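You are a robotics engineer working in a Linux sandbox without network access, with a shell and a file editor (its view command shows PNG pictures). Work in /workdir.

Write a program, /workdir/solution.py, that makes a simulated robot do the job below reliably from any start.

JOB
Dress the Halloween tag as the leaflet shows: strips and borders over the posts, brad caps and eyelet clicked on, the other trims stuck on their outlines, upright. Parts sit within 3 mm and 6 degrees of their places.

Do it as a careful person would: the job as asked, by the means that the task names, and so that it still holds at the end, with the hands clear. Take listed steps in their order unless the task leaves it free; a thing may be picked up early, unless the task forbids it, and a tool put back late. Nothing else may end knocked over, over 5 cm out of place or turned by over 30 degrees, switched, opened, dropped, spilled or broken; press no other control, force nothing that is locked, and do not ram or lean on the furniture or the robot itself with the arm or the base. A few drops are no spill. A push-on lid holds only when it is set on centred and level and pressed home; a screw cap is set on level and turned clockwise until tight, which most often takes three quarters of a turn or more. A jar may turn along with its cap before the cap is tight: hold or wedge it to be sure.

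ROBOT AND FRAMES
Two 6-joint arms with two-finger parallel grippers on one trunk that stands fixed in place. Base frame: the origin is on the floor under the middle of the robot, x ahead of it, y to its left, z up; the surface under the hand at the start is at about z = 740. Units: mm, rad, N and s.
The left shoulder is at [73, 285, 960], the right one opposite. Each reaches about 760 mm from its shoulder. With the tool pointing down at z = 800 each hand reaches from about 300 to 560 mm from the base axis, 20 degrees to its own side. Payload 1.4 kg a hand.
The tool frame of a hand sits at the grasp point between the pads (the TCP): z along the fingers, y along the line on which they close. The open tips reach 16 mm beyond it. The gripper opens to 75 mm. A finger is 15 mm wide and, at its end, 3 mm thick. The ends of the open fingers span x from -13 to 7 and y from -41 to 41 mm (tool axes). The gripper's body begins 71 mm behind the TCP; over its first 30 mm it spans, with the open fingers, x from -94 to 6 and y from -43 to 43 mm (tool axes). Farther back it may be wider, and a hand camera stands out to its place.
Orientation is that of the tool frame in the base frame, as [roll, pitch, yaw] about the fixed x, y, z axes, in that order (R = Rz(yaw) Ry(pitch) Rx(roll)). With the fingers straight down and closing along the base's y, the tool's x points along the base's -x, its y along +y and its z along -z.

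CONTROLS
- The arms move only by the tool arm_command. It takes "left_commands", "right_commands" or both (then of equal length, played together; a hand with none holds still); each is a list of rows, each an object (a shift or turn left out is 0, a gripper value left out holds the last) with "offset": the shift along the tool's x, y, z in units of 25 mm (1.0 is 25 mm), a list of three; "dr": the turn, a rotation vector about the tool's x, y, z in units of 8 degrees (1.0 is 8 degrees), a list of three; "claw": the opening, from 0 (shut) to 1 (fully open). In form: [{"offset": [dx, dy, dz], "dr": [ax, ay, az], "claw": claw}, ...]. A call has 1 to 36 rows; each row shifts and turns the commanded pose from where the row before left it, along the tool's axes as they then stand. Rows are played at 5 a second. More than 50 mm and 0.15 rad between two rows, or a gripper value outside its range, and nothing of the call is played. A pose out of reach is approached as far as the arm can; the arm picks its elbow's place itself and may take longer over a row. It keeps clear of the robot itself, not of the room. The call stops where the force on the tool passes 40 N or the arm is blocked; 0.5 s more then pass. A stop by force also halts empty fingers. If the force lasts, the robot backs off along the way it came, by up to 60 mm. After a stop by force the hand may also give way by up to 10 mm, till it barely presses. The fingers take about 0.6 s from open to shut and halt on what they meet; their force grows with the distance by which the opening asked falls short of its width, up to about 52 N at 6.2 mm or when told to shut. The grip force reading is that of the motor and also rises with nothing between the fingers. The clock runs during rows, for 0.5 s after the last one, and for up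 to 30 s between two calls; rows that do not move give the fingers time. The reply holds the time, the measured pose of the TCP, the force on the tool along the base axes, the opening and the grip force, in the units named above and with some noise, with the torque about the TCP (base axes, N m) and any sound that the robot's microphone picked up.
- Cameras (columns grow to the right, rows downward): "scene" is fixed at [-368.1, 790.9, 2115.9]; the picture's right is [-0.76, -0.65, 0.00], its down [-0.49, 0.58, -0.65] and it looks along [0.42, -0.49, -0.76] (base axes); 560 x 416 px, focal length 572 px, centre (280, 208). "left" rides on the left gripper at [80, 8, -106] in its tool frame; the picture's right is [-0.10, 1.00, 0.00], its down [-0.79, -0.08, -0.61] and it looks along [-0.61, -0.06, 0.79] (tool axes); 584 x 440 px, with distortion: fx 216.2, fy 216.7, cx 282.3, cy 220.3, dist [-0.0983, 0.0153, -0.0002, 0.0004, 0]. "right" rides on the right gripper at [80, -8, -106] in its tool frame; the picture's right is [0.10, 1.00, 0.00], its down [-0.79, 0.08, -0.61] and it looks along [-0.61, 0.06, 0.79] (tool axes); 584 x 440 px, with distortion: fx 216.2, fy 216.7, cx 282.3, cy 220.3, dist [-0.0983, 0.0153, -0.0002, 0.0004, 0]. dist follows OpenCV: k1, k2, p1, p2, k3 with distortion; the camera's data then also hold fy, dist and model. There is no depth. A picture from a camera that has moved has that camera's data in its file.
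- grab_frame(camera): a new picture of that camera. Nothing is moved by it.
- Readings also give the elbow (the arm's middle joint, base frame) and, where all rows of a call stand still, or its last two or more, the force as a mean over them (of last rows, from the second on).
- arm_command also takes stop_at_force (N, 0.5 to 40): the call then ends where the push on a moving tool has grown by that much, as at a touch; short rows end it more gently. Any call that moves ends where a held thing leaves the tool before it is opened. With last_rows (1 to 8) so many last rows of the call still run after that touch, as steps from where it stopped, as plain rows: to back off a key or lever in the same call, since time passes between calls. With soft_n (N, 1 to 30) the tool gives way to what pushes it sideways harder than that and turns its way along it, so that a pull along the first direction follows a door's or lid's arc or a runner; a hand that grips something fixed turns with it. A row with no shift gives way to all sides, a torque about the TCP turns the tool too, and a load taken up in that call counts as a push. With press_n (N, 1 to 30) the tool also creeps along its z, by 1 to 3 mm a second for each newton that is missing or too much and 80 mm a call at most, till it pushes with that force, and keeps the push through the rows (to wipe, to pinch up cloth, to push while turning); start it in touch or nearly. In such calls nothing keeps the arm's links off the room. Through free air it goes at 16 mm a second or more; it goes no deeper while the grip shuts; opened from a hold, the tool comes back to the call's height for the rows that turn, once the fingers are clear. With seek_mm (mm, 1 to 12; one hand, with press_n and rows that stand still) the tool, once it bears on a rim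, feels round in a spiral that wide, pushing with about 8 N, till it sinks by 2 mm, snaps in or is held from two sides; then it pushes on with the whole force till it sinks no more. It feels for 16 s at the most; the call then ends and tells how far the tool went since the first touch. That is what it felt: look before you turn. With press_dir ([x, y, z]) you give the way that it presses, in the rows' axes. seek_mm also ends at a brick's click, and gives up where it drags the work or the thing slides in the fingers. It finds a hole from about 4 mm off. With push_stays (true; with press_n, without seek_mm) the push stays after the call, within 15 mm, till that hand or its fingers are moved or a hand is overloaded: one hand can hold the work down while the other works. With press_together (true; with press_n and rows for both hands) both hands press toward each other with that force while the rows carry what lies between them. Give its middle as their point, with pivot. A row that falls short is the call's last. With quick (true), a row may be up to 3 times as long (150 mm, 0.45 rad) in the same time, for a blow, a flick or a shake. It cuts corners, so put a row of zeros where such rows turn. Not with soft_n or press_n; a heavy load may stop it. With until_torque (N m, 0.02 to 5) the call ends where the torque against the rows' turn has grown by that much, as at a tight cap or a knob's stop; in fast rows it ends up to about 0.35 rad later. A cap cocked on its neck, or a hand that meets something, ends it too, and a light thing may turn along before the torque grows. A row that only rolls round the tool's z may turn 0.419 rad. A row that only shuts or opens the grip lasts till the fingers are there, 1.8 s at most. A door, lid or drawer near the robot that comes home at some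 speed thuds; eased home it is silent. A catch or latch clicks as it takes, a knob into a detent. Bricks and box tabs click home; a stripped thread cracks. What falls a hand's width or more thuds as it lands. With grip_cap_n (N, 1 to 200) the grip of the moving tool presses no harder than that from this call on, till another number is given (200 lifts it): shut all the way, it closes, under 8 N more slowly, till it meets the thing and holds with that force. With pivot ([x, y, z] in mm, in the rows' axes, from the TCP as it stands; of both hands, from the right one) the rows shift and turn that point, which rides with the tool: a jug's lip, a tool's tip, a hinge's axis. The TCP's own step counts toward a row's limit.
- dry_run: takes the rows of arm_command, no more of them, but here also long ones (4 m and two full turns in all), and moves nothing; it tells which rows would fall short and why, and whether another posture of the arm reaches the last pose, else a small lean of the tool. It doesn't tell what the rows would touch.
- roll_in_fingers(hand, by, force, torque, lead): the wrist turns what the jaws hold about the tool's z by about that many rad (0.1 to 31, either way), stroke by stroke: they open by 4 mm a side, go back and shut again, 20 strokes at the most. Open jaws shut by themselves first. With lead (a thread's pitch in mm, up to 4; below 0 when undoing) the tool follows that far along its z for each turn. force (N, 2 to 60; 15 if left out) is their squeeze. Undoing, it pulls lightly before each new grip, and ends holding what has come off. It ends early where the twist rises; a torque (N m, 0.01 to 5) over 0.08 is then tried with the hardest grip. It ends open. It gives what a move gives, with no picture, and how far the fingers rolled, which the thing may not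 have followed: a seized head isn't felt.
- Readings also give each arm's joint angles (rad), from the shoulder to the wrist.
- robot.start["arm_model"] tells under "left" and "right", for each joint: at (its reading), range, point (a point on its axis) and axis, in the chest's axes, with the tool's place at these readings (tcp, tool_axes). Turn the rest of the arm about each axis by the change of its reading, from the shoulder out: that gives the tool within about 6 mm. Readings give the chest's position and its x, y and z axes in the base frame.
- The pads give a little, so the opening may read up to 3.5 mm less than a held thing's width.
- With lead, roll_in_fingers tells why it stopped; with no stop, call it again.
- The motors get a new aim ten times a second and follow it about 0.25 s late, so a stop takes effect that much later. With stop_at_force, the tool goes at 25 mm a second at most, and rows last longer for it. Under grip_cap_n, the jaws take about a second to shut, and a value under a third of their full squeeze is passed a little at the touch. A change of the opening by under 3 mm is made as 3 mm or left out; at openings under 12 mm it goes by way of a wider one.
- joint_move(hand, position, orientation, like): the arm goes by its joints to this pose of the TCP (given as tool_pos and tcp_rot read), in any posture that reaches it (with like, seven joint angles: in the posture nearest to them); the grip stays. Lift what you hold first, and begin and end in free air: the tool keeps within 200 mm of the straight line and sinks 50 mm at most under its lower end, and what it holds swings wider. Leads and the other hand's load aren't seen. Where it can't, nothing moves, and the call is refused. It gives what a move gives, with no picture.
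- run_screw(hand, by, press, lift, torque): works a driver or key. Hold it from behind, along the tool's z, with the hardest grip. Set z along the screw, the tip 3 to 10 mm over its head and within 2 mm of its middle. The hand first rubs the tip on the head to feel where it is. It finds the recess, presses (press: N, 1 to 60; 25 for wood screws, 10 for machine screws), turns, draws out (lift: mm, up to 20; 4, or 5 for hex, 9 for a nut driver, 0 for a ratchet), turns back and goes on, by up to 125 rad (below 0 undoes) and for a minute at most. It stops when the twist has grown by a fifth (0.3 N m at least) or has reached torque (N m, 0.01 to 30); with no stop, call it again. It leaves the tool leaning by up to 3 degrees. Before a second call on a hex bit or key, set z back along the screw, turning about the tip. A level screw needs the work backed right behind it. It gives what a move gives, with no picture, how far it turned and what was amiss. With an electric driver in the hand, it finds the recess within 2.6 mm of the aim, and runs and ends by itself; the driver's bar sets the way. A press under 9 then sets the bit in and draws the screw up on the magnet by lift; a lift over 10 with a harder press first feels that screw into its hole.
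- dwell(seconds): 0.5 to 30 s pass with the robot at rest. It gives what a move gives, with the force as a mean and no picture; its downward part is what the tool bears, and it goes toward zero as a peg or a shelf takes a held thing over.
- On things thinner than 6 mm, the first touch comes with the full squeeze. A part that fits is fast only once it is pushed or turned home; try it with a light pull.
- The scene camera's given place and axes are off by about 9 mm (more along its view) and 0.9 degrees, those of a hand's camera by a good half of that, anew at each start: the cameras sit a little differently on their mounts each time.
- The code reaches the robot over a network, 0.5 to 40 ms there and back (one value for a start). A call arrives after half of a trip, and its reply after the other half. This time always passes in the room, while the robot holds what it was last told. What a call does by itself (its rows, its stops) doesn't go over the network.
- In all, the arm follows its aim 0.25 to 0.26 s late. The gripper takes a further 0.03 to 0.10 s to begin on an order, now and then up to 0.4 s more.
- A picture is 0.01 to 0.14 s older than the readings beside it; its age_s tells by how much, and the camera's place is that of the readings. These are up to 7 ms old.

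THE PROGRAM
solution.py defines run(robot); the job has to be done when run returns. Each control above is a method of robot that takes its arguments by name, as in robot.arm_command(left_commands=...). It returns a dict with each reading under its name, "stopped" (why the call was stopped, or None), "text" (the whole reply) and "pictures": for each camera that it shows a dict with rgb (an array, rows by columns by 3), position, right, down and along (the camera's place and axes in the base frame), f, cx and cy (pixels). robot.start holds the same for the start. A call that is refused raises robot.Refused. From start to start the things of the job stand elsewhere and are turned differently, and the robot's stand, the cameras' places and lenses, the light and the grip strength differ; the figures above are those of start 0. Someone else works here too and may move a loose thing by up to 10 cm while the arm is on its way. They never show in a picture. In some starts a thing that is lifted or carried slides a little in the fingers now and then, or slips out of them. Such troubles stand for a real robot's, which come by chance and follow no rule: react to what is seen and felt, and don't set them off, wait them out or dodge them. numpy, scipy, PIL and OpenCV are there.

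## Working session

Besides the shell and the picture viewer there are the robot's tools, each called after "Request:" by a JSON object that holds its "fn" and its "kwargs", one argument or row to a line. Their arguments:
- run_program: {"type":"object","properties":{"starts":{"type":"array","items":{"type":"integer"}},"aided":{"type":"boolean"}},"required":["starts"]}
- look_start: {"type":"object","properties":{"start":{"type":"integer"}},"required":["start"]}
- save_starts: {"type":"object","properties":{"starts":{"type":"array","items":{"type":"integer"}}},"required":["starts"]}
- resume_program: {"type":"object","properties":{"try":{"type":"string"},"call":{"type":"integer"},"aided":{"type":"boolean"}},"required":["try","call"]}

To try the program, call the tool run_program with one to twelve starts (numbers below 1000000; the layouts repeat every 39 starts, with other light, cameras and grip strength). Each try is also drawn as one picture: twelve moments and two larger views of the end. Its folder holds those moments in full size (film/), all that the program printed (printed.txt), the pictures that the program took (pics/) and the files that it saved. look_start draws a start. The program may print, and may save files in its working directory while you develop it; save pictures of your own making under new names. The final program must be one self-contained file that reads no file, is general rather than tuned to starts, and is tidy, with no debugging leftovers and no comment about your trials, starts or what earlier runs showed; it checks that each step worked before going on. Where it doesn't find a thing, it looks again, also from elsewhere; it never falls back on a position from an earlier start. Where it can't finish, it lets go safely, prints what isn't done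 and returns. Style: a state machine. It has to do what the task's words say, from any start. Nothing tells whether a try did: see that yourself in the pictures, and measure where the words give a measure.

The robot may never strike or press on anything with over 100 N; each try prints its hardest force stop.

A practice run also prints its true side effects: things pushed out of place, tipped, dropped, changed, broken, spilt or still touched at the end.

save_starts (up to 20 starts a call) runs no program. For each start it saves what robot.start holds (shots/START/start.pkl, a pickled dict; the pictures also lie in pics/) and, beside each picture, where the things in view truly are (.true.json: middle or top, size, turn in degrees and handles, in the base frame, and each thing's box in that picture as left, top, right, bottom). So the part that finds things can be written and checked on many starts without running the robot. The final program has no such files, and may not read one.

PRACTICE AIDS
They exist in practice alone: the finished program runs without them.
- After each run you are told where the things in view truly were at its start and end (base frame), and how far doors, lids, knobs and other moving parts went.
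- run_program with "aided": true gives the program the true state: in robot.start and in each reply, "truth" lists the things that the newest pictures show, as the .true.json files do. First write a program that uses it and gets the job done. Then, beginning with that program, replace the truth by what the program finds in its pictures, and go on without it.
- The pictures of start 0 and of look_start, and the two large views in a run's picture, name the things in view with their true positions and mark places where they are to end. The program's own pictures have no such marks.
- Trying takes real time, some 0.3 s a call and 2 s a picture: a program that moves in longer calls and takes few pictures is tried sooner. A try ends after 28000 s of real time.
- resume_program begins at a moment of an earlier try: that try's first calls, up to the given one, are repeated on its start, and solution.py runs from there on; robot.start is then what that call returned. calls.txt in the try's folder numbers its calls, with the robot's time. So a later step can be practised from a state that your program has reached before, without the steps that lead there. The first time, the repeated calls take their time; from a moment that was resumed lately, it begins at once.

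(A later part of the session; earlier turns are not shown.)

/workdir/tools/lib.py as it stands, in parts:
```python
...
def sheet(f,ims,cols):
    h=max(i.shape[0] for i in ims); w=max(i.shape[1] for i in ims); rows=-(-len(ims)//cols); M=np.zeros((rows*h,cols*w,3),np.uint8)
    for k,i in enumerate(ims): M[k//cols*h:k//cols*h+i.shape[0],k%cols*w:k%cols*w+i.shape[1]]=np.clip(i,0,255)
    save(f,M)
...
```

```bash
cd /workdir; cat src/a_geometry.py src/b_kit.py src/c_vision.py
```

```text
"""Dress the Halloween tag with two arms and their hand cameras.

All work is done in the tag's frame: the origin is the middle of its top face, x points
to the eyelet end, z up.  The tag's print tells each hand where it truly is; the kit's
parts are known by their shapes and prints and are looked for in the pictures.
Lengths are in mm, angles in rad unless a name says degrees, poses are 4 x 4 matrices.
"""
import itertools
import math
from dataclasses import dataclass, field

import cv2
import numpy as np
from scipy.spatial import ConvexHull
from scipy.spatial.transform import Rotation

cv2.setNumThreads(1)

# ---------------------------------------------------------------- geometry

EX, EY, EZ = np.eye(3)
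DEG = math.pi / 180


def rot(vector):
    return cv2.Rodrigues(np.asarray(vector, float))[0]


def rotvec(matrix):
    return Rotation.from_matrix(matrix[:3, :3]).as_rotvec()


def frame(position=(0, 0, 0), rotation=None):
    pose = np.eye(4)
    pose[:3, 3] = position
    if rotation is not None:
        pose[:3, :3] = rotation
    return pose


def flat(x, y, z, yaw=0.0):
    return frame((x, y, z), rot(EZ * yaw))


def inv(pose):
    return frame(-pose[:3, 3] @ pose[:3, :3], pose[:3, :3].T)


def carry(pose, points):
    return np.asarray(points, float) @ pose[:3, :3].T + pose[:3, 3]


def shifted(pose, by):
    return frame(by) @ pose


def twist(six):
    return frame(six[:3], rot(six[3:]))


def untwist(pose):
    return np.r_[pose[:3, 3], rotvec(pose)]


def blend(a, b, share):
    turn = rot(rotvec(b[:3, :3] @ a[:3, :3].T) * share)
    return frame(a[:3, 3] + (b[:3, 3] - a[:3, 3]) * share, turn @ a[:3, :3])


def unit(vector):
    vector = np.asarray(vector, float)
    return vector / (np.linalg.norm(vector, axis=-1, keepdims=True) + 1e-12)


def norm(vector):
    return float(np.linalg.norm(vector))


def angle_between(a, b):
    return math.acos(np.clip(unit(a) @ unit(b), -1, 1))


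def yaw_of(pose):
    return math.atan2(pose[1, 0], pose[0, 0])


def spread(mm, degrees):
    """Covariance of a pose from the scatter of its place and its turn, one value or three each."""
    return np.diag(np.r_[np.ones(3) * mm, np.ones(3) * degrees * DEG] ** 2)


def ring(radius, count=24, centre=(0, 0)):
    angle = np.arange(count) * 2 * math.pi / count
    return np.c_[np.cos(angle), np.sin(angle)] * radius + centre


def box(x0, x1, y0, y1):
    return np.array([[x0, y0], [x1, y0], [x1, y1], [x0, y1]], float)


def mirrored(half):
    """A closed outline from its half with y >= 0."""
    half = np.reshape(half, (-1, 2)).astype(float)
    return np.r_[half, [p * (1, -1) for p in half[::-1] if p[1] != 0]]


def at_height(outline, z):
    return np.c_[outline, np.full(len(outline), float(z))]


def prism(outline, z0, z1):
    return np.r_[at_height(outline, z0), at_height(outline, z1)]


def lathe(*profile):
    return np.concatenate([at_height(ring(radius, 32), z) for radius, z in profile])


class Solid:
    """A convex body."""

    def __init__(self, corners, tint=None):
        hull = ConvexHull(corners)
        self.corners = np.asarray(corners, float)[hull.vertices]
        self.planes = np.unique(hull.equations.round(5), axis=0)
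        self.tint = tint

    def depth(self, points):
        """Distance outside the body (a lower bound near edges); negative inside."""
        return (points @ self.planes[:, :3].T + self.planes[:, 3]).max(-1)

    def hides(self, eye, points, margin=0.0):
        """Which of the points lie behind this body, grown by the margin, seen from the eye."""
        start = self.planes[:, :3] @ eye + self.planes[:, 3] - margin
        slope = (points - eye) @ self.planes[:, :3].T
        cross = -start / np.where(abs(slope) < 1e-9, 1e-9, slope)
        enter = np.where(slope < 0, cross, 0).max(1)
        leave = np.where(slope >= 0, cross, 1).min(1)
        return (enter < leave) & (enter < 1)


# ---------------------------------------------------------------- the kit

BOARD_Z, TABLE_Z, STAND_Z = -5.0, -13.0, 3.0        # heights in the tag's frame

# Tints: the change of log colour (r, g, b) from outside a patch to inside it.
LIGHT, DARK = np.array([1, 1, 1]) / 3, np.array([-1, -1, -1]) / 3
PROBE_COLUMNS = 14


def probe_rows(points, along, outward, tint, width=0.0, room=99.0):
    """Probes: place, direction along and out of the edge, tint, width (lines only), free room beside it."""
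    return np.c_[points, along, outward, np.tile(np.r_[tint, width, room], (len(points), 1))]


def edge(outline, z, tint, pitch=2.5, **kind):
    """Probes round a closed outline that is printed at height z."""
    outline = np.reshape(outline, (-1, 2)).astype(np.float32)
    if cv2.contourArea(outline, oriented=True) < 0:
        outline = outline[::-1]
    outline = at_height(np.r_[outline, outline[:1]], z)
    sides = np.diff(outline, axis=0)
    run = np.r_[0, np.cumsum(np.linalg.norm(sides, axis=1))]
    count = max(6, round(run[-1] / pitch))
    marks = (np.arange(count) + 0.5) / count * run[-1]
    points = np.stack([np.interp(marks, run, outline[:, k]) for k in range(3)], 1)
    along = unit(sides)[np.searchsorted(run, marks) - 1]
    return probe_rows(points, along, np.cross(along, EZ), tint, **kind)


def dots(centres, size, room):
    points = at_height(centres, 0)
    return np.concatenate([probe_rows(points, np.tile(a, (len(points), 1)), np.tile(b, (len(points), 1)),
                                      LIGHT, size, room) for a, b in ((EX, EY), (EY, EX))])


@dataclass
class Shape:
    """What a thing looks like: convex bodies (those with a tint show their outline) and printed edges."""
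    solids: list
    marks: np.ndarray = field(default_factory=lambda: np.zeros((0, PROBE_COLUMNS)))
    contrast: float = 0.15
    facing_up: bool = True


TAG_OUTLINE = mirrored([120, 36, 96, 60, -120, 60])
STARS = np.array([(11 * i, 11 * j + 5.5 * (i % 2)) for i in range(-10, 11) for j in range(-5, 6 - i % 2)])
STARS = STARS[STARS[:, 0] + abs(STARS[:, 1]) < 150]
TAG_LINES = [box(7, 59, -37.1, 37.1),
             mirrored([14.2, 0, 12.1, 17.7, 0, 15.1, -12.1, 17.7, -14.2, 0]) + (-20, 20.5),
             np.reshape([-8, -8, -9.4, -4.4, -13, -3, -27, -3, -30.6, -4.4, -32, -8, -32, -25, -30.6, -28.6, -27, -30,
                         -13, -30, -9.4, -28.6, -8, -25], (-1, 2)),
             *(ring(11.1, 32, (-59, y)) for y in (28, 0, -28))]
TAG = Shape([], np.concatenate([
    *(edge(line, 0, LIGHT, 4, width=1.0, room=12) for line in TAG_LINES),
    edge(mirrored([119.4, 35.8, 95.8, 59.4, -119.4, 59.4]), 0, DARK, 6, width=1.2, room=6),
    dots(STARS, 3.0, 4.5)]), contrast=0.07)


# ---------------------------------------------------------------- pictures and pose fitting

SAMPLES = np.arange(-6, 7)
STEP_FILTER = -SAMPLES * np.exp(-SAMPLES ** 2 / 4.5)
STEP_FILTER /= STEP_FILTER[:6].sum()
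LINE_FILTER = (1 - SAMPLES ** 2 / 5) * np.exp(-SAMPLES ** 2 / 10)
LINE_FILTER = (LINE_FILTER - LINE_FILTER.mean()) / 2.5


@dataclass
class Fit:
    pose: np.ndarray        # in the tag's frame
    cov: np.ndarray         # in the thing's own axes
    score: float            # share of the probes in view that found their edge
    count: int              # how many did


class View:
    """One picture of a hand camera, with the camera's place and what stands in its way."""

    def __init__(self, picture):
        self.rgb = np.asarray(picture["rgb"], np.float32)
        self.focal = np.array([picture["f"], picture.get("fy", picture["f"])])
        self.centre = np.array([picture["cx"], picture["cy"]]) - 0.5
        self.dist = np.array(picture.get("dist", np.zeros(5)), float)
        self.pose = np.eye(4)
        self.blockers = []

    def project(self, points):
        local = carry(inv(self.pose), points)
        xy = local[..., :2] / np.maximum(local[..., 2:], 1.0)
        x, y = xy[..., :1], xy[..., 1:]
        r2 = np.minimum(x * x + y * y, 9)
        k1, k2, p1, p2, k3 = self.dist
        xy = xy * (1 + r2 * (k1 + r2 * (k2 + r2 * k3)))
        xy += np.concatenate([2 * p1 * x * y + p2 * (r2 + 2 * x * x), 2 * p2 * x * y + p1 * (r2 + 2 * y * y)], -1)
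        return np.where(local[..., 2:] > 5, xy * self.focal + self.centre, -1e4)

    def rays(self, pixels):
        matrix = np.array([[self.focal[0], 0, self.centre[0]], [0, self.focal[1], self.centre[1]], [0, 0, 1]])
        xy = cv2.undistortPointsIter(np.reshape(pixels, (-1, 1, 2)).astype(float), matrix, self.dist,
                                     None, None, (3, 20, 1e-6)).reshape(-1, 2)
        return unit(at_height(xy, 1) @ self.pose[:3, :3].T)

    def on_plane(self, pixels, z):
        eye, rays = self.pose[:3, 3], self.rays(pixels)
        return eye + rays * ((z - eye[2]) / np.minimum(rays[:, 2], -1e-3))[:, None]

    def sample(self, pixels):
        pixels = np.asarray(pixels, np.float32)
        return cv2.remap(self.rgb, pixels.reshape(len(pixels), -1, 2), None, cv2.INTER_CUBIC,
                         borderMode=cv2.BORDER_REPLICATE).reshape(*pixels.shape[:-1], 3)

    def sees(self, points, margin=1.0):
        pixels = self.project(points)
        seen = (pixels > 4).all(1) & (pixels < np.array(self.rgb.shape[1::-1]) - 5).all(1)
        for solid, pose in self.blockers:
            back = inv(pose)
            seen &= ~solid.hides(carry(back, self.pose[:3, 3]), carry(back, points), margin)
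        return seen

    def silhouette(self, solid, pose):
        """Probes round the outline that a convex body shows."""
        pixels = self.project(carry(pose, solid.corners))
        local = carry(inv(self.pose) @ pose, solid.corners)
        if (local[:, 2] < 5).any():
            return np.zeros((0, PROBE_COLUMNS))
        order = cv2.convexHull((local[:, :2] / local[:, 2:]).astype(np.float32), returnPoints=False).ravel()
        order = np.r_[order, order[0]]
        corners = solid.corners[order]
        run = np.r_[0, np.cumsum(np.linalg.norm(np.diff(pixels[order], axis=0), axis=1))]
        count = int(np.clip(run[-1] / 3, 16, 160))
        marks = (np.arange(count) + 0.5) / count * run[-1]
        points = np.stack([np.interp(marks, run, corners[:, k]) for k in range(3)], 1)
        along = unit(np.diff(corners, axis=0))[np.searchsorted(run, marks) - 1]
        outward = unit(np.cross(along, points - carry(inv(pose), self.pose[:3, 3])))
        return probe_rows(points, along, outward, solid.tint)

    def probes(self, shape, pose):
        """The shape's probes that this picture should show."""
        eye = carry(inv(pose), self.pose[:3, 3])
        groups = [shape.marks[shape.marks[:, 2] < eye[2]] if shape.facing_up else shape.marks]
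        for solid in shape.solids:
            if solid.tint is not None:
                rows = self.silhouette(solid, pose)
                for other in shape.solids:
                    if other is not solid:
                        rows = rows[~other.hides(eye, rows[:, :3], 0.3)]
                groups.append(rows)
        rows = np.concatenate(groups)
        return rows[self.sees(carry(pose, rows[:, :3]))] if len(rows) else rows

    def measure(self, rows, pose, reach):
        """Look for each probe's edge across its line, up to reach pixels away.

        Gives the offsets in pixels, their rates of change with the pose, the contrasts,
        and which probes were fit to be used.
        """
        points, turn = carry(pose, rows[:, :3]), pose[:3, :3]
        pixels = self.project(points)
        rate = np.stack([self.project(points + 0.05 * axis) - pixels for axis in turn.T], -1) / 0.05
        along = unit(np.einsum("nij,nj->ni", rate, rows[:, 3:6]))
        across = np.c_[along[:, 1], -along[:, 0]]
        scale = np.einsum("ni,nij,nj->n", across, rate, rows[:, 6:9])
        across *= np.sign(scale)[:, None]
        width, room = rows[:, 12] * abs(scale), rows[:, 13] * abs(scale)
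        pitch = np.maximum(np.maximum(0.5, width / 5), reach / 12)
        half = int(math.ceil(reach / max(0.5, reach / 12))) + 1
        offsets = np.arange(-half - 6, half + 7) * pitch[:, None]
        line = pixels[:, None] + offsets[..., None] * across[:, None]
        profile = sum(self.sample(line + side * along[:, None]) for side in (-0.8, 0, 0.8)) / 3 + 12
        signal = np.log(np.maximum(profile, 1)) if reach > 3 else profile / profile.mean(1, keepdims=True)
        windows = np.lib.stride_tricks.sliding_window_view(np.einsum("nsc,nc->ns", signal, rows[:, 9:12]), 13, 1)
        answer = np.einsum("nsk,nk->ns", windows, np.where(rows[:, 12:13] > 0, LINE_FILTER, STEP_FILTER))
        left, middle, right, offsets = answer[:, :-2], answer[:, 1:-1], answer[:, 2:], offsets[:, 7:-7]
        peaks = (middle >= left) & (middle > right) & (abs(offsets) <= np.minimum(reach + 0.5, room)[:, None])
        merit = np.where(peaks, middle * np.exp(-0.5 * (offsets / reach) ** 2), -1)
        pick = np.arange(len(rows)), merit.argmax(1)
        bend = np.minimum(left[pick] - 2 * middle[pick] + right[pick], -1e-9)
        offset = offsets[pick] + pitch * np.clip(0.5 * (left[pick] - right[pick]) / bend, -1, 1)
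        gradient = np.einsum("ni,nij->nj", across, rate)
        usable = room >= min(reach, 8)
        contrast = np.where((merit[pick] > 0) & usable, middle[pick], 0)
        return offset, np.c_[gradient, np.cross(rows[:, :3], gradient)], contrast, usable

    def fit(self, shape, pose, cov, reaches=(5, 3, 2, 1.5)):
        """Move a shape from its guessed pose, with that covariance, onto its edges in the picture."""
        guess, prior = pose, np.linalg.inv(cov)
        for reach in reaches:
            rows = self.probes(shape, pose)
            if len(rows) < 6:
                return Fit(guess, cov, 0.0, 0)
            offset, rate, contrast, usable = self.measure(rows, pose, reach)
            trust = np.clip(contrast / shape.contrast - 0.5, 0, 1)
            moved, step = untwist(inv(guess) @ pose), np.zeros(6)
            for slack in np.geomspace(reach, max(0.3, reach / 6), 5):
                miss = offset - rate @ step
                weight = trust / (1 + (miss / slack) ** 2) ** 2
                weight *= min(1, 60 / (weight.sum() + 1e-9)) / max(0.35, reach / 5) ** 2
                known = prior + rate.T @ (rate * weight[:, None])
                step = np.linalg.solve(known, rate.T @ (weight * offset) - prior @ moved)
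            pose = pose @ twist(step)
        found = int(((abs(offset - rate @ step) < 0.8) & (contrast > shape.contrast * 0.7)).sum())
        return Fit(pose, np.linalg.inv(known), found / max(usable.sum(), 1), found)
```

```bash
cd /workdir; cat tools/lib.py tools/t1.py tools/kfit.py tools/mos.py; cat dev/e4.py
```

```text
import sys,glob,pickle,time
sys.path.insert(0,'/workdir/tools')
src=''.join(open(f).read() for f in sorted(glob.glob('/workdir/src/*.py')))
open('/workdir/tmp/_lib.py','w').write(src)
exec(compile(src,'/workdir/tmp/_lib.py','exec'))
np.set_printoptions(precision=2,suppress=True,linewidth=200)
def save(f,im): cv2.imwrite(f,np.clip(im,0,255).astype(np.uint8)[...,::-1] if im.ndim==3 else np.clip(im,0,255).astype(np.uint8))
def draw(view,items,s=3,crop=None,reach=1.5):
    im=cv2.resize(np.clip(view.rgb,0,255).astype(np.uint8),None,fx=s,fy=s,interpolation=cv2.INTER_CUBIC); allp=[]
    for shape,pose in items:
        rows=view.probes(shape,pose)
        if not len(rows): continue
        off,_,con,us=view.measure(rows,pose,reach); px=view.project(carry(pose,rows[:,:3])); allp.append(px)
        for p,o,c,u in zip(px,off,con,us):
            col=(0,255,0) if abs(o)<.8 and c>shape.contrast*.7 else (255,0,0) if u else (0,128,255)
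            cv2.circle(im,tuple(int(round(v)) for v in ((p+.5)*s-.5)*4),4,col,-1,cv2.LINE_AA,2)
    if crop is not None:
        if len(crop)==2:
            c=np.concatenate(allp).mean(0) if allp else (292,150); x0=int(np.clip(c[0]-crop[0]/2,0,584-crop[0])); y0=int(np.clip(c[1]-crop[1]/2,0,440-crop[1])); crop=(x0,y0,x0+crop[0],y0+crop[1])
        im=im[crop[1]*s:crop[3]*s,crop[0]*s:crop[2]*s].copy()
    return im
def sheet(f,ims,cols):
    h=max(i.shape[0] for i in ims); w=max(i.shape[1] for i in ims); rows=-(-len(ims)//cols); M=np.zeros((rows*h,cols*w,3),np.uint8)
    for k,i in enumerate(ims): M[k//cols*h:k//cols*h+i.shape[0],k%cols*w:k%cols*w+i.shape[1]]=np.clip(i,0,255)
    save(f,M)
def label(im,t):
    im=np.ascontiguousarray(im); cv2.putText(im,str(t),(3,13),0,.45,(0,0,0),3); cv2.putText(im,str(t),(3,13),0,.45,(0,255,255),1); return im
def given(d):
    U,_,V=np.linalg.svd(np.array([d['right'],d['down'],d['along']]).T); return frame(d['position'],U@V)
exec(open('/workdir/tools/lib.py').read())
L,fm,P,O=pickle.load(open('tmp/ba3.pkl','rb')); W=frame((-390,15,-753)); rng=np.random.default_rng(0)
for i,d in enumerate(L):
    if not d['good']: continue
    v=View(d); T=W@frame(d['t'],d['R']); v.pose=T@twist(np.r_[rng.normal(0,1.,3),rng.normal(0,.004,3)])
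    t=time.time(); f=v.fit(TAG,np.eye(4),spread(3,1)); t=time.time()-t
    v.pose=inv(f.pose)@v.pose; e=untwist(inv(T)@v.pose)
    if f.count>30: print(i,'%.2f'%f.score,f.count,e[:3],e[3:]/DEG,'%.3f'%t)
    if i==10: save('tmp/a.png',draw(v,[(TAG,np.eye(4))],3,(60,0,520,260)))
import sys,time; sys.path.insert(0,'tools'); sys.path.insert(0,'dev')
from vis import *
from xlib import ik
from scipy.optimize import least_squares
L,fm,P,O=pickle.load(open('tmp/ba3.pkl','rb'))
def Rx(a): return rv([a,0,0])
def Ry(a): return rv([0,a,0])
def Rz(a): return rv([0,0,a])
def chain(h,q):
    s=-1 if h=='left' else 1
    R=Rz(s*q[0]); o0=np.array([60,-300*s,960.]); o1=o0+R@[20,0,0]; A=[s*R[:,2],R[:,1],R[:,1],R[:,1]]
    R=R@Ry(q[1]); o2=o1+R@[0,0,264]; R=R@Ry(q[2]); o3=o2+R@[-60,0,245]; R=R@Ry(q[3]); o4=o3+R@[0,0,74]; A.append(s*R[:,0])
    R=R@Rx(s*(q[4]-np.pi/2)); A.append(s*R[:,2]); R=R@Rz(s*q[5]); p=o4+R@[44,0,166.3]
    return p,R,np.array(A),np.array([o0,o1,o2,o3,o4,o4])
def grav(h,q):
    p,R,A,Oo=chain(h,q)
    ms=[(1.5,(Oo[1]+Oo[2])/2,1),(1.0,(Oo[2]+Oo[3])/2,2),(0.45,(Oo[3]+Oo[4])/2,3),(0.4,Oo[4]+R@[0,0,20],4),(0.7,Oo[4]+R@[10,0,80],5)]
    return np.array([sum(np.cross(c-Oo[j],[0,0,-9.81*m])@A[j] for m,c,k in ms if k>=j) for j in range(6)])/1000
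if __name__=='__main__':
  for h in ('left','right'):
    D=[d for d in L if d['hand']==h and d['good']]
    Rm=[];tm=[]
    for d in D:
        Rt=Rot.from_euler('xyz',d['read'][h+'_tcp_rot']).as_matrix(); Rm.append(Rt.T@d['R0']); tm.append(Rt.T@(d['t0']-d['read'][h+'_tool_pos']))
    Rm=Rot.from_matrix(Rm).mean().as_matrix(); tm=np.mean(tm,0); print(tm,Rm.ravel())
    for d in D:
        Rt=d['R0']@Rm.T; d['q']=ik(h,d['t0']-Rt@tm,Rt); d['tau']=grav(h,d['q']); d['n']=sum(1 for o in O if L.index(d) in o) if 0 else 0
    ns=[sum(1 for o in O if i in o) for i,d in enumerate(L) if d['hand']==h and d['good']]
    def res(x):
        r=[]
        for d,n in zip(D,ns):
            p,R,_,_=chain(h,d['q']+x[:6]+np.r_[0,x[12:15],0,0]*d['tau'])
            Rc=R@rv(x[6:9])@Rm; t=p+R@(tm+x[9:12])
            Rc=rv(x[15:18])@Rc; t=rv(x[15:18])@(t-[60,0,960])+[60,0,960]+x[18:21]
            r.append(np.r_[d['t']-t,lg(d['R']@Rc.T)*200]*min(1,n/60))
        return np.array(r)
    for name,sb in (('nobase',1e-6),('base',1)):
        sg=np.r_[[.05]*6,[.01]*3,[5]*3,[.01]*3,[.01*sb]*3,[5*sb]*3]
        s=least_squares(lambda z:np.r_[res(z*sg).ravel()/.4,z],np.zeros(21)); x=s.x*sg
        print(h,name,'off',np.degrees(x[:6]),'mount',np.degrees(x[6:9]),x[9:12],'flex',x[12:15]*1000,'base',np.degrees(x[15:18]),x[18:21]); print('rms',np.sqrt((res(x)**2).mean(0)))
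    print(np.c_[res(x),[d['tau'] for d in D]])
import sys,time; sys.path.insert(0,'tools')
from vis import *
L,fm,P,O=pickle.load(open('tmp/ba3.pkl','rb'))
def mosaic(x0,x1,y0,y1,z,s,pw=6,views=None):
    acc=0;W=0
    for d in (views or L):
        if not d['good']: continue
        im,uv,res=ortho(d,d['R'],d['t'],x0,x1,y0,y1,z,s)
        w=res**pw*(cv2.remap(fm[d['hand']],uv[...,0],uv[...,1],0)==0); acc=acc+im*w[...,None]; W=W+w
    return acc/(W[...,None]+1e-6)
def grid(m,cx,cy,hx,hy,s,step=10):
    m=np.ascontiguousarray(np.clip(m,0,255).astype(np.uint8))
    for x in range(-(hx//step)*step,hx+1,step):
        r=int(round((hx-x)*s-.5)); cv2.putText(m,str(x),(1,r+4),0,.35,(0,255,255),1)
        for y in range(-(hy//step)*step,hy+1,step):
            c=int(round((hy-y)*s-.5)); cv2.drawMarker(m,(c,r),(0,255,255),0,3)
    for y in range(-(hy//step)*step,hy+1,step):
        c=int(round((hy-y)*s-.5)); cv2.putText(m,str(y),(c-8,10),0,.35,(0,255,255),1)
    return m
def part(cx,cy,hx,hy,z,s,**k): return grid(mosaic(cx-hx,cx+hx,cy-hy,cy+hy,z,s,**k),cx,cy,hx,hy,s)
if __name__=='__main__':
    m=part(390,-15,130,70,753,6); save('tmp/a.png',np.hstack([m[:800],m[760:]]))
    a=[part(490,215,22,66,759.1,9),part(425,215,16,66,759.1,9),np.hstack([part(350,215,32,42,761.2,9),np.vstack([part(266,215,12,24,763,9),part(485,-205,20,24,763,9)])])]
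    save('tmp/b.png',np.vstack(a))
def run(robot):
    T0=time.time()
    x=X(robot); out=[]
    cur={}
    for h,p in (('right',[380,-250,860]),('left',[440,120,840])):
        x.jm(h,p,pose()); cur[h]=ik(h,np.array(p,float),pose())
    q0=dict(cur)
    rng=np.random.default_rng(int(robot.start['left_tool_pos'][1]*10))
    DB=np.array([5,16,-11,-8,9,9])*1e-3
    def go(ds):
        k={}
        for h in cur:
            qs=[cur[h]]+[q0[h]+d for d in ds]; k[h+'_commands']=[row(fk(h,a),fk(h,b)) for a,b in zip(qs,qs[1:])]; cur[h]=qs[-1]
        x.last=robot.arm_command(**k)
        return {h:ik(h,*x.pr(h))-q0[h]-ds[-1] for h in cur}
    d=np.zeros(6)
    for i in range(12):
        for m,n in ((0,0),(1.5,6),(2.5,6),(1.5,12),(2.5,12),(2,20)):
            d0=d; d=rng.uniform(-.025,.025,6)
            ds=[d]+[d+DB*m*(1-k/n*0.85)*(-1)**k for k in range(n)]+[d]
            e=go(ds); out.append((m,n,d0,d,e))
    pickle.dump(out,open('fr.pkl','wb'))
    print(T0,time.time(),x.last['t'])
```

View /workdir/start0/pics/000_scene.png

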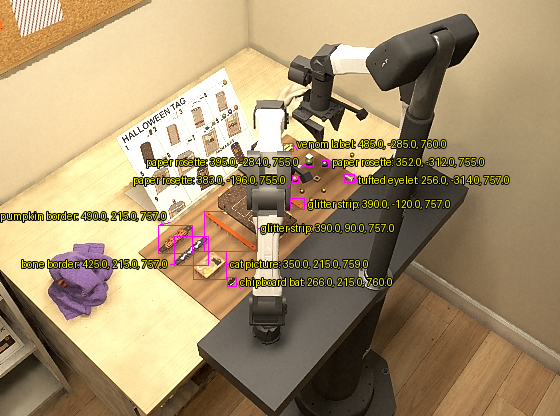

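View /workdir/start0/pics/000_left.png

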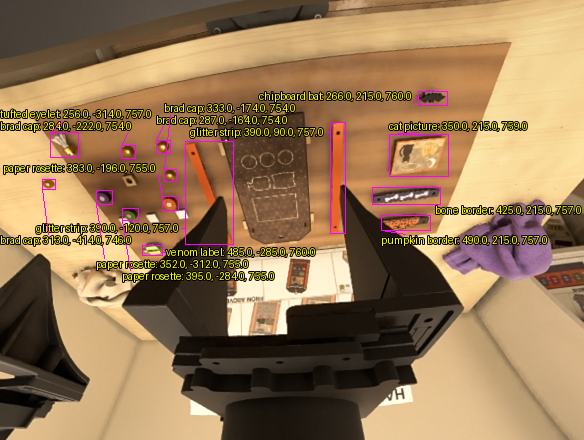

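View /workdir/start0/pics/000_right.png

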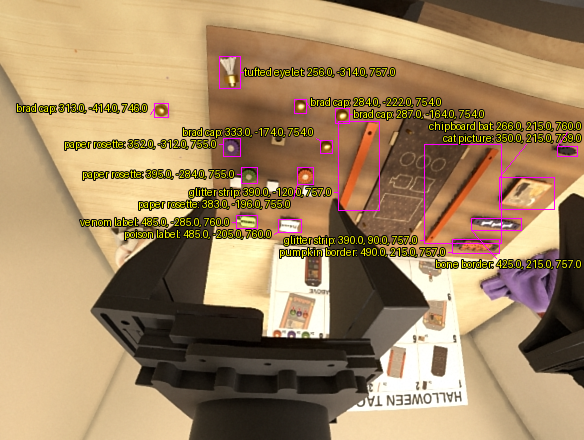

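```bash
cd /workdir; cat tools/tab.py; python3 tools/tab.py | head -60; ls shots/0 shots/0/pics; cat shots/0/pics/*scene.true.json | head -c 3000; ls tmp
```

```text
import json,sys,pickle
for s in range(39):
    try: d=json.load(open(f'shots/{s}/pics/000_left.true.json'))
    except: continue
    st=pickle.load(open(f'shots/{s}/start.pkl','rb'))
    print(s,st['left_tool_pos'],st['right_tool_pos'],st['chest position'])
    print('   ',' | '.join(f"{t['name'].split()[0][:4]} {t['centre'][0]:.0f},{t['centre'][1]:.0f},{t['centre'][2]:.0f} y{t['yaw']:.0f}"+(f" t{t['tilt']}" if t['tilt'] else '') for t in d['things']))
0 [273.5, 9.3, 963.1] [306.9, -247.5, 961.9] [0.0, -0.2, 960.0]
    glit 390,90,757 y-90 | glit 390,-120,757 y-90 | pump 490,215,757 y-90 | bone 425,215,757 y-90 | cat 350,215,759 y-90 | pois 485,-205,760 y-90 | veno 485,-285,760 y-90 | pape 383,-196,755 y-39 | pape 352,-312,755 y-60 | pape 395,-284,755 y-72 | chip 266,215,760 y-90 | brad 284,-222,754 y178 | brad 287,-164,754 y36 | brad 333,-174,754 y35 | brad 313,-414,746 y134 | tuft 256,-314,757 y-168 t92
1 [267.8, 59.6, 962.3] [364.1, -287.8, 962.2] [-0.2, -0.1, 959.9]
    glit 490,90,757 y-90 | glit 490,-120,757 y-90 | pump 590,215,757 y-90 | bone 525,215,757 y-90 | cat 450,215,759 y-90 | pois 585,-205,760 y-90 | veno 585,-285,760 y-90 | pape 461,-214,755 y-107 | pape 510,-245,763 y-90 | pape 469,-293,755 y-46 | chip 366,215,760 y-90 | brad 398,-302,754 y-24 | brad 403,-247,754 y-5 | brad 352,-143,754 y-141 | brad 287,-314,746 y-93 | tuft 339,-43,757 y-45 t92
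2 [299.6, 146.1, 992.4] [314.0, -109.3, 962.5] [-0.2, 0.0, 959.9]
    glit 490,190,757 y-90 | glit 490,-20,757 y-90 | pump 590,315,757 y-90 | bone 525,315,757 y-90 | cat 450,315,759 y-90 | pois 585,-105,760 y-90 | veno 585,-185,760 y-90 | pape 452,-98,755 y87 | pape 516,-198,763 y-167 | pape 464,-166,755 y69 | chip 366,315,760 y-90 | brad 282,155,746 y-19 | brad 389,-58,754 y-45 | brad 291,67,746 y45 t180 | brad 645,-286,746 y-41 | tuft 460,-282,749 y-87 t92
3 [243.4, 486.6, 999.8] [265.6, -63.8, 988.4] [-0.0, -0.3, 960.0]
    glit 540,240,757 y-90 | glit 540,30,757 y-90 | pump 640,365,757 y-90 | bone 575,365,757 y-90 | cat 500,365,759 y-90 | pois 635,-55,760 y-90 | veno 635,-135,760 y-90 | pape 520,-65,755 y-158 | pape 579,-96,757 y47 t21 | pape 517,-144,755 y57 | chip 416,365,760 y-90 | brad 501,-259,746 y69 | brad 372,-86,754 y-112 | brad 420,-292,746 y-156 | brad 345,-172,746 y-175 | tuft 370,32,757 y-3 t92
4 [265.9, 65.8, 962.4] [307.7, -243.4, 1018.0] [0.0, 0.0, 960.1]
    glit 540,90,757 y-90 | glit 540,-120,757 y-90 | pump 640,215,757 y-90 | bone 575,215,757 y-90 | cat 500,215,759 y-90 | pois 635,-205,760 y-90 | veno 635,-285,760 y-90 | pape 522,-201,755 y178 | pape 560,-245,763 y-90 | pape 560,-305,763 y-90 | chip 416,215,760 y-90 | brad 449,-195,754 y131 | brad 450,-247,754 y-12 | brad 366,-322,754 y57 | brad 435,-370,746 y-82 t180 | tuft 409,-411,749 y147 t92
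5 [300.4, 145.4, 998.1] [303.6, -134.0, 1003.2] [-0.2, 0.2, 960.0]
    glit 490,190,757 y-90 | glit 490,-20,757 y-90 | pump 590,315,757 y-90 | bone 525,315,757 y-90 | cat 450,315,759 y-90 | pois 585,-105,760 y-90 | veno 585,-185,760 y-90 | pape 510,-85,763 y-90 | pape 510,-145,763 y-90 | pape 462,-211,755 y135 | chip 366,315,760 y-90 | brad 393,-278,746 y72 | brad 361,169,754 y-82 | brad 323,-64,754 y-21 | brad 289,-112,746 y-100 | tuft 378,-85,757 y-112 t92
6 [262.1, 71.1, 1011.4] [309.7, -243.5, 961.7] [-0.1, -0.1, 960.0]
    glit 440,140,757 y-90 | glit 440,-70,757 y-90 | pump 540,265,757 y-90 | bone 475,265,757 y-90 | cat 400,265,759 y-90 | pois 535,-155,760 y-90 | veno 535,-235,760 y-90 | pape 416,-146,755 y29 | pape 460,-195,763 y-90 | pape 460,-255,763 y-90 | chip 316,265,760 y-90 | brad 380,-411,746 y30 | brad 506,-350,746 y-165 | brad 339,-338,746 y-137 | brad 232,-156,746 y135 | tuft 292,-362,749 y169 t92
7 [264.3, 63.7, 962.7] [330.4, -215.2, 962.2] [0.1, -0.0, 960.0]
    glit 490,90,757 y-90 | glit 490,-120,757 y-90 | pump 590,215,757 y-90 | bone 525,215,757 y-90 | cat 450,215,759 y-90 | pois 585,-205,760 y-90 | veno 585,-285,760 y-90 | pape 519,-159,755 y-84 | pape 452,-284,755 y-41 | pape 526,-261,757 y-12 t22 | chip 366,215,760 y-90 | brad 622,-293,754 y163 | brad 445,-178,754 y37 | brad 560,-368,746 y-157 t180 | brad 628,-367,746 y141 | tuft 335,-70,757 y52 t92
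8 [307.0, 125.5, 962.7] [291.2, -162.8, 1021.8] [0.1, 0.1, 960.1]
    glit 490,140,757 y-90 | glit 490,-70,757 y-90 | pump 590,265,757 y-90 | bone 525,265,757 y-90 | cat 450,265,759 y-90 | pois 585,-155,760 y-90 | veno 585,-235,760 y-90 | pape 528,-116,755 y-139 | pape 510,-195,763 y-90 | pape 460,-251,755 y63 | chip 366,265,760 y-90 | brad 468,-358,746 y-86 | brad 313,-105,754 y164 | brad 286,-199,746 y112 | brad 510,-322,746 y75 | tuft 383,-245,757 y-180 t92
9 [300.1, 144.3, 987.3] [286.3, -169.5, 1005.6] [0.1, -0.0, 960.0]
    glit 540,90,757 y-90 | glit 540,-120,757 y-90 | pump 640,215,757 y-90 | bone 575,215,757 y-90 | cat 500,215,759 y-90 | pois 635,-205,760 y-90 | veno 635,-285,760 y-90 | pape 513,-145,755 y108 | pape 503,-274,755 y-174 | pape 560,-305,763 y-90 | chip 416,215,760 y-90 | brad 428,-155,754 y-143 | brad 330,96,746 y16 | brad 337,-209,746 y75 | brad 365,-391,746 y88 | tuft 376,-18,757 y-90 t92
10 [271.0, 38.2, 962.6] [329.6, -285.5, 999.7] [-0.2, 0.2, 960.0]
    glit 440,40,757 y-90 | glit 440,-170,757 y-90 | pump 540,165,757 y-90 | bone 475,165,757 y-90 | cat 400,165,759 y-90 | pois 535,-255,760 y-90 | veno 535,-335,760 y-90 | pape 444,-253,757 y-48 t20 | pape 476,-336,757 y136 t19 | pape 400,-335,755 y35 | chip 316,165,760 y-90 | brad 537,-436,746 y115 | brad 235,-279,746 y6 t180 | brad 344,-320,754 y-131 | brad 249,-17,746 y27 | tuft 351,-251,757 y-13 t92
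11 [267.0, 63.2, 963.7] [245.8, -481.0, 960.1] [0.1, -0.2, 960.0]
    glit 440,90,757 y-90 | glit 440,-120,757 y-90 | pump 540,215,757 y-90 | bone 475,215,757 y-90 | cat 400,215,759 y-90 | pois 535,-205,760 y-90 | veno 535,-285,760 y-90 | pape 407,-187,755 y-117 | pape 460,-245,763 y-90 | pape 460,-305,763 y-90 | chip 316,215,760 y-90 | brad 281,49,754 y129 | brad 278,110,754 y-162 | brad 273,-121,754 y-179 | brad 314,-272,754 y39 | tuft 229,-80,749 y156 t92
12 [311.9, 119.7, 982.5] [312.5, -115.1, 962.7] [0.1, 0.0, 960.0]
    glit 540,190,757 y-90 | glit 540,-20,757 y-90 | pump 640,315,757 y-90 | bone 575,315,757 y-90 | cat 500,315,759 y-90 | pois 635,-105,760 y-90 | veno 635,-185,760 y-90 | pape 579,-106,755 y155 | pape 504,-161,755 y9 | pape 525,-200,755 y-172 | chip 416,315,760 y-90 | brad 336,-38,746 y-139 | brad 759,-153,746 y-62 | brad 328,-183,746 y-28 | brad 514,-242,754 y23 | tuft 331,-123,749 y154 t92
13 [313.4, 110.4, 962.7] [306.0, -130.4, 962.0] [-0.0, 0.2, 960.1]
    glit 490,190,757 y-90 | glit 490,-20,757 y-90 | pump 590,315,757 y-90 | bone 525,315,757 y-90 | cat 450,315,759 y-90 | pois 585,-105,760 y-90 | veno 585,-185,760 y-90 | pape 492,-143,758 y-73 t33 | pape 453,-176,755 y68 | pape 510,-205,763 y-90 | chip 366,315,760 y-90 | brad 319,99,754 y70 | brad 422,-315,746 y58 | brad 327,-285,746 y101 | brad 323,-97,754 y92 | tuft 287,-186,749 y-138 t92
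14 [317.1, 110.3, 962.4] [254.8, -470.4, 960.9] [-0.1, -0.3, 960.0]
    glit 490,140,757 y-90 | glit 490,-70,757 y-90 | pump 590,265,757 y-90 | bone 525,265,757 y-90 | cat 450,265,759 y-90 | pois 585,-155,760 y-90 | veno 585,-235,760 y-90 | pape 492,-111,755 y113 | pape 486,-265,755 y-138 | pape 464,-202,755 y34 | chip 366,265,760 y-90 | brad 280,-9,746 y160 | brad 584,-316,746 y160 t180 | brad 548,-198,754 y120 | brad 370,-336,746 y-50 | tuft 350,142,757 y120 t92
15 [324.2, 83.8, 962.1] [336.4, -206.6, 964.9] [0.0, 0.0, 959.9]
    glit 390,140,757 y-90 | glit 390,-70,757 y-90 | pump 490,265,757 y-90 | bone 425,265,757 y-90 | cat 350,265,759 y-90 | pois 485,-155,760 y-90 | veno 485,-235,760 y-90 | pape 374,-178,755 y-80 | pape 415,-235,757 y88 t20 | pape 363,-236,755 y70 | chip 266,265,760 y-90 | brad 296,-190,754 y127 | brad 413,-290,754 y164 | brad 228,62,754 y43 | brad 240,-103,754 y-49 | tuft 198,-106,749 y-168 t92
16 [294.6, 410.1, 960.1] [300.0, -255.7, 1030.5] [0.1, -0.1, 960.2]
    glit 540,40,757 y-90 | glit 540,-170,757 y-90 | pump 640,165,757 y-90 | bone 575,165,757 y-90 | cat 500,165,759 y-90 | pois 635,-255,760 y-90 | veno 635,-335,760 y-90 | pape 560,-235,763 y-90 | pape 560,-295,763 y-90 | pape 541,-346,757 y-19 t21 | chip 416,165,760 y-90 | brad 340,8,746 y33 t180 | brad 336,-139,746 y-76 | brad 498,-259,754 y100 | brad 664,-202,754 y-128 | tuft 434,-203,757 y106 t92
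17 [317.6, 103.1, 963.4] [311.4, -123.0, 985.1] [-0.1, -0.0, 960.0]
    glit 390,190,757 y-90 | glit 390,-20,757 y-90 | pump 490,315,757 y-90 | bone 425,315,757 y-90 | cat 350,315,759 y-90 | pois 485,-105,760 y-90 | veno 485,-185,760 y-90 | pape 389,-108,755 y-4 | pape 357,-185,755 y126 | pape 410,-205,763 y-90 | chip 266,315,760 y-90 | brad 444,-316,746 y10 | brad 259,-182,754 y21 | brad 178,-86,746 y-125 | brad 282,-306,746 y122 | tuft 298,-104,757 y-166 t92
18 [298.9, 146.9, 962.0] [311.8, -117.7, 988.7] [0.1, -0.2, 960.0]
    glit 390,190,757 y-90 | glit 390,-20,757 y-90 | pump 490,315,757 y-90 | bone 425,315,757 y-90 | cat 350,315,759 y-90 | pois 485,-105,760 y-90 | veno 485,-185,760 y-90 | pape 354,-102,755 y162 | pape 410,-145,763 y-90 | pape 430,-214,757 y-95 t20 | chip 266,315,760 y-90 | brad 364,-286,746 y124 | brad 243,4,754 y112 | brad 217,-55,754 y38 | brad 249,80,754 y-8 | tuft 264,-306,749 y-108 t92
19 [273.3, 18.8, 963.3] [282.1, -275.0, 990.7] [-0.0, -0.0, 960.1]
    glit 390,90,757 y-90 | glit 390,-120,757 y-90 | pump 490,215,757 y-90 | bone 425,215,757 y-90 | cat 350,215,759 y-90 | pois 485,-205,760 y-90 | veno 485,-285,760 y-90 | pape 383,-163,755 y2 | pape 392,-251,758 y-130 t34 | pape 410,-305,763 y-90 | chip 266,215,760 y-90 | brad 217,51,754 y-148 | brad 217,-190,754 y-90 | brad 318,-328,754 y179 | brad 254,-116,754 y-41 | tuft 528,-296,757 y162 t92
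20 [290.6, 164.4, 995.0] [255.4, -88.7, 999.1] [-0.0, -0.0, 959.9]
    glit 540,240,757 y-90 | glit 540,30,757 y-90 | pump 640,365,757 y-90 | bone 575,365,757 y-90 | cat 500,365,759 y-90 | pois 635,-55,760 y-90 | veno 635,-135,760 y-90 | pape 517,-78,755 y-81 | pape 503,-158,755 y146 | pape 559,-112,758 y-180 t35 | chip 416,365,760 y-90 | brad 376,244,754 y-51 | brad 438,-180,754 y-74 | brad 372,-81,754 y-84 | brad 459,-106,754 y171 | tuft 357,11,755 y155 t120
21 [273.5, 13.8, 962.7] [325.6, -327.0, 995.0] [0.1, 0.1, 960.0]
    glit 440,40,757 y-90 | glit 440,-170,757 y-90 | pump 540,165,757 y-90 | bone 475,165,757 y-90 | cat 400,165,759 y-90 | pois 535,-255,760 y-90 | veno 535,-335,760 y-90 | pape 423,-251,755 y113 | pape 471,-321,755 y154 | pape 407,-365,755 y-76 | chip 316,165,760 y-90 | brad 339,-479,746 y111 | brad 270,-455,746 y27 | brad 300,-214,754 y114 | brad 559,-449,746 y163 | tuft 580,-345,757 y8 t98
22 [267.4, 51.8, 963.1] [344.8, -294.5, 962.2] [0.1, 0.2, 959.9]
    glit 440,90,757 y-90 | glit 440,-120,757 y-90 | pump 540,215,757 y-90 | bone 475,215,757 y-90 | cat 400,215,759 y-90 | pois 535,-205,760 y-90 | veno 535,-285,760 y-90 | pape 459,-148,755 y-172 | pape 460,-245,763 y-90 | pape 460,-305,763 y-90 | chip 316,215,760 y-90 | brad 359,-375,746 y-33 | brad 383,-203,754 y-59 | brad 251,-267,749 y45 t35 | brad 296,-11,754 y48 | tuft 538,-379,749 y-87 t92
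23 [261.7, 72.7, 1018.6] [306.4, -129.9, 1008.1] [0.1, -0.1, 960.0]
    glit 440,140,757 y-90 | glit 440,-70,757 y-90 | pump 540,265,757 y-90 | bone 475,265,757 y-90 | cat 400,265,759 y-90 | pois 535,-155,760 y-90 | veno 535,-235,760 y-90 | pape 400,-105,755 y-68 | pape 439,-196,755 y-108 | pape 428,-245,755 y4 | chip 316,265,760 y-90 | brad 230,-11,746 y-54 | brad 232,133,746 y-22 | brad 679,-214,746 y-83 | brad 537,-294,754 y24 | tuft 435,-331,749 y134 t92
24 [350.9, 182.5, 962.3] [268.9, -451.7, 993.0] [-0.2, -0.0, 960.0]
    glit 490,140,757 y-90 | glit 490,-70,757 y-90 | pump 590,265,757 y-90 | bone 525,265,757 y-90 | cat 450,265,759 y-90 | pois 585,-155,760 y-90 | veno 585,-235,760 y-90 | pape 488,-105,755 y-170 | pape 510,-195,763 y-90 | pape 461,-240,755 y35 | chip 366,265,760 y-90 | brad 632,-102,754 y-8 | brad 283,120,746 y-127 | brad 683,-236,746 y-96 | brad 306,-340,746 y-106 | tuft 279,60,749 y107 t92
25 [266.8, 55.6, 962.8] [338.4, -204.4, 961.7] [-0.1, -0.0, 959.9]
    glit 540,90,757 y-90 | glit 540,-120,757 y-90 | pump 640,215,757 y-90 | bone 575,215,757 y-90 | cat 500,215,759 y-90 | pois 635,-205,760 y-90 | veno 635,-285,760 y-90 | pape 514,-211,755 y-34 | pape 560,-245,763 y-90 | pape 520,-305,755 y18 | chip 416,215,760 y-90 | brad 402,-142,754 y22 | brad 336,-71,746 y-145 | brad 666,-122,754 y14 | brad 673,-304,754 y-129 | tuft 437,-277,757 y58 t92
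26 [267.5, 51.1, 1009.8] [322.2, -337.1, 1000.6] [-0.0, 0.0, 959.8]
    glit 440,90,757 y-90 | glit 440,-120,757 y-90 | pump 540,215,757 y-90 | bone 475,215,757 y-90 | cat 400,215,759 y-90 | pois 535,-205,760 y-90 | veno 535,-285,760 y-90 | pape 423,-142,755 y75 | pape 460,-245,763 y-90 | pape 460,-305,763 y-90 | chip 316,215,760 y-90 | brad 348,-341,754 y18 | brad 391,-278,754 y12 | brad 271,-304,754 y150 | brad 290,-117,754 y-154 | tuft 341,-402,749 y148 t92
27 [270.3, 47.0, 962.6] [318.2, -230.4, 983.9] [0.0, 0.0, 959.9]
    glit 440,90,757 y-90 | glit 440,-120,757 y-90 | pump 540,215,757 y-90 | bone 475,215,757 y-90 | cat 400,215,759 y-90 | pois 535,-205,760 y-90 | veno 535,-285,760 y-90 | pape 452,-208,755 y-4 | pape 476,-264,757 y-49 t19 | pape 404,-291,755 y-59 | chip 316,215,760 y-90 | brad 231,158,746 y82 | brad 361,-289,754 y134 | brad 502,-321,754 y179 | brad 234,23,746 y66 | tuft 609,-275,749 y2 t92
28 [273.9, 3.6, 963.3] [283.9, -273.9, 1026.0] [-0.0, -0.1, 960.3]
    glit 440,90,757 y-90 | glit 440,-120,757 y-90 | pump 540,215,757 y-90 | bone 475,215,757 y-90 | cat 400,215,759 y-90 | pois 535,-205,760 y-90 | veno 535,-285,760 y-90 | pape 411,-157,755 y47 | pape 460,-245,763 y-90 | pape 409,-314,755 y-138 | chip 316,215,760 y-90 | brad 262,51,754 y83 | brad 486,-340,754 y147 | brad 296,-122,754 y-51 | brad 274,-403,746 y64 | tuft 543,-374,749 y-132 t92
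29 [266.0, 64.6, 1004.8] [345.9, -188.1, 961.9] [0.1, -0.0, 960.1]
    glit 490,90,757 y-90 | glit 490,-120,757 y-90 | pump 590,215,757 y-90 | bone 525,215,757 y-90 | cat 450,215,759 y-90 | pois 585,-205,760 y-90 | veno 585,-285,760 y-90 | pape 453,-183,755 y130 | pape 469,-254,755 y-156 | pape 492,-301,758 y38 t33 | chip 366,215,760 y-90 | brad 457,-340,754 y49 | brad 423,-296,754 y-176 | brad 281,93,746 y-18 | brad 336,-101,754 y-165 | tuft 354,75,757 y-2 t92
shots/0:
pics
start.pkl

shots/0/pics:
000_left.json
000_left.png
000_left.true.json
000_right.json
000_right.png
000_right.true.json
000_scene.json
000_scene.png
000_scene.true.json
{"time_s": 0.0, "things": [{"name": "glitter strip", "centre": [390.0, 90.0, 757.0], "size": [14.0, 204.0, 3.0], "yaw": -90.0, "tilt": 0, "foot_top_z": [756.0, 759.0], "box": [204, 211, 257, 251]}, {"name": "glitter strip", "centre": [390.0, -120.0, 757.0], "size": [14.0, 204.0, 3.0], "yaw": -90.0, "tilt": 0, "foot_top_z": [756.0, 759.0], "box": [290, 198, 304, 209]}, {"name": "pumpkin border", "centre": [490.0, 215.0, 757.0], "size": [120.0, 29.0, 3.0], "yaw": -90.0, "tilt": 0, "foot_top_z": [756.0, 759.0], "box": [158, 225, 192, 253]}, {"name": "bone border", "centre": [425.0, 215.0, 757.0], "size": [120.0, 20.0, 3.0], "yaw": -90.0, "tilt": 0, "foot_top_z": [756.0, 759.0], "box": [174, 236, 208, 265]}, {"name": "cat picture", "centre": [350.0, 215.0, 759.0], "size": [76.0, 54.0, 5.0], "yaw": -90.0, "tilt": 0, "foot_top_z": [756.0, 761.0], "box": [193, 251, 226, 279]}, {"name": "poison label", "centre": [485.0, -205.0, 760.0], "size": [37.0, 30.0, 7.0], "yaw": -90.0, "tilt": 0, "foot_top_z": [756.0, 763.0]}, {"name": "venom label", "centre": [485.0, -285.0, 760.0], "size": [37.0, 25.0, 7.0], "yaw": -90.0, "tilt": 0, "foot_top_z": [756.0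, 763.0], "box": [283, 143, 293, 151]}, {"name": "paper rosette", "centre": [383.0, -196.0, 755.0], "size": [23.0, 23.0, 13.0], "yaw": -39.0, "tilt": 0, "foot_top_z": [748.0, 761.0], "box": [292, 175, 298, 182]}, {"name": "paper rosette", "centre": [352.0, -312.0, 755.0], "size": [23.0, 23.0, 13.0], "yaw": -60.0, "tilt": 0, "foot_top_z": [748.0, 761.0], "box": [321, 160, 328, 167]}, {"name": "paper rosette", "centre": [395.0, -284.0, 755.0], "size": [23.0, 23.0, 13.0], "yaw": -72.0, "tilt": 0, "foot_top_z": [748.0, 761.0], "box": [305, 159, 313, 166]}, {"name": "chipboard bat", "centre": [266.0, 215.0, 760.0], "size": [35.0, 12.0, 7.0], "yaw": -90.0, "tilt": 0, "foot_top_z": [756.0, 763.0], "box": [227, 277, 236, 286]}, {"name": "brad cap", "centre": [284.0, -222.0, 754.0], "size": [16.0, 16.0, 12.0], "yaw": 178.0, "tilt": 0, "foot_top_z": [748.0, 760.0]}, {"name": "brad cap", "centre": [287.0, -164.0, 754.0], "size": [16.0, 16.0, 12.0], "yaw": 36.0, "tilt": 0, "foot_top_z": [748.0, 760.0]}, {"name": "brad cap", "centre": [333.0, -174.0, 754.0], "size": [16.0, 16.0, 12.0], "yaw": 35.0, "tilt": 0, "foot_top_z": [748.0, 760.0]}, {"name": "brad cap", "centre": [313.0, -414.0, 746.0], "size": [16.0, 16.0, 12.0], "yaw": 134.0, "tilt": 0, "foot_top_z": [740.0, 752.0]}, {"name": "tufted eyelet", "centre": [256.0, -314.0, 757.0], "size": [18.0, 18.0, 31.0], "yaw": -168.0, "tilt": 92, "foot_top_z": [747.0, 766.0], "box": [344, 174, 354, 182]}]}1.png
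2.png
3.png
4.png
5.png
6.png
_lib.py
a.png
b.png
ba0.pkl
ba1.pkl
ba2.pkl
ba3.pkl
c.pngException ignored on flushing sys.stdout:
BrokenPipeError: [Errno 32] Broken pipe
```

```bash
cd /workdir; cat > tools/t2.py <<'E'
exec(open('/workdir/tools/lib.py').read())
L=pickle.load(open('runs/005_start0/log.pkl','rb'))
C=[d for d in L if d['tag']=='claw']
for d in C: print(d['read']['right_finger_gap'],d['read']['right_tool_pos'])
g=lambda im:255*(im/255.)**.6
sheet('tmp/a.png',[cv2.resize(g(C[k]['rgb'][150:440,70:500].astype(np.float32)),None,fx=2,fy=2,interpolation=cv2.INTER_CUBIC) for k in (0,2,4,5)],2)
E
python3 tools/t2.py; python3 -c "
import pickle;s=pickle.load(open('/workdir/shots/0/start.pkl','rb'));print(s.keys());print(s['arm_model']['left']);print(s['text'][:1500])"
```

```text
75.0 [350.5, -250.2, 897.3]
60.0 [350.5, -250.2, 897.3]
45.0 [350.5, -250.2, 897.4]
30.0 [350.5, -250.3, 897.4]
15.0 [350.5, -250.3, 897.4]
0.0 [350.5, -250.3, 897.4]
dict_keys(['stopped', 'text', 't', 'left_tool_pos', 'left_tcp_rot', 'left_force', 'left_ft_torque', 'left_finger_gap', 'left_finger_force', 'left_joint angles', 'left_elbow', 'right_tool_pos', 'right_tcp_rot', 'right_force', 'right_ft_torque', 'right_finger_gap', 'right_finger_force', 'right_joint angles', 'right_elbow', 'chest position', 'chest axes', 'pictures', 'arm_model'])
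{'at': [0.84893, 0.45012, 0.0, 1.33692, 1.34809, 1.57638, 0.84439], 'range': [[-2.58309, 3.01942], [-1.53589, 2.05949], [0.0, 0.0], [0.03491, 3.05433], [-1.53589, 1.53589], [0.03491, 3.10669], [-2.05949, 2.05949]], 'point': [[60.0, 300.0, -40.9], [73.2, 285.0, 0.0], [73.2, 285.0, 0.0], [149.1, 198.8, 237.7], [315.8, 9.5, 243.7], [342.2, -20.5, 170.0], [316.4, 9.1, 134.4]], 'axis': [[0.0, 0.0, -1.0], [0.7505, 0.6609, 0.0], [0.0, 0.0, 0.0], [0.7505, 0.6609, 0.0], [0.7505, 0.6609, 0.0], [0.6608, -0.7505, 0.0065], [-0.0085, 0.0012, 1.0]], 'slides': [False, False, False, False, False, False, False], 'tcp': [273.5, 9.2, 3.1], 'tool_axes': [[-1.0, 0.0044, -0.0085], [0.0044, 1.0, -0.0011], [0.0085, -0.0012, -1.0]]}
t: 0.0
left_tool_pos: [273.5, 9.3, 963.1]
left_tcp_rot: [-3.14, 0.009, 3.138]
left_force: [-0.3, -0.4, -0.6]
left_ft_torque: [0.01, 0.0, -0.01]
left_finger_gap: 75.0
left_finger_force: 0.0
left_joint angles: [0.848, 0.45, 0.0, 1.337, 1.347, 1.576, 0.845]
left_elbow: [149.0, 199.0, 1198.0]
right_tool_pos: [306.9, -247.5, 961.9]
right_tcp_rot: [3.137, 0.0, -3.14]
right_force: [0.2, -0.3, -0.9]
right_ft_torque: [0.01, -0.03, 0.0]
right_finger_gap: 75.0
right_finger_force: 0.0
right_joint angles: [0.176, 0.089, 0.0, 1.805, 1.246, 1.566, 0.175]
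right_elbow: [102.9, -292.0, 1223.2]
chest position: [0.0, -0.2, 960.0]
chest axes: [[1.0, 0.0004, 0.0], [-0.0004, 1.0, 0.0], [0.0, 0.0, 1.0]]
```

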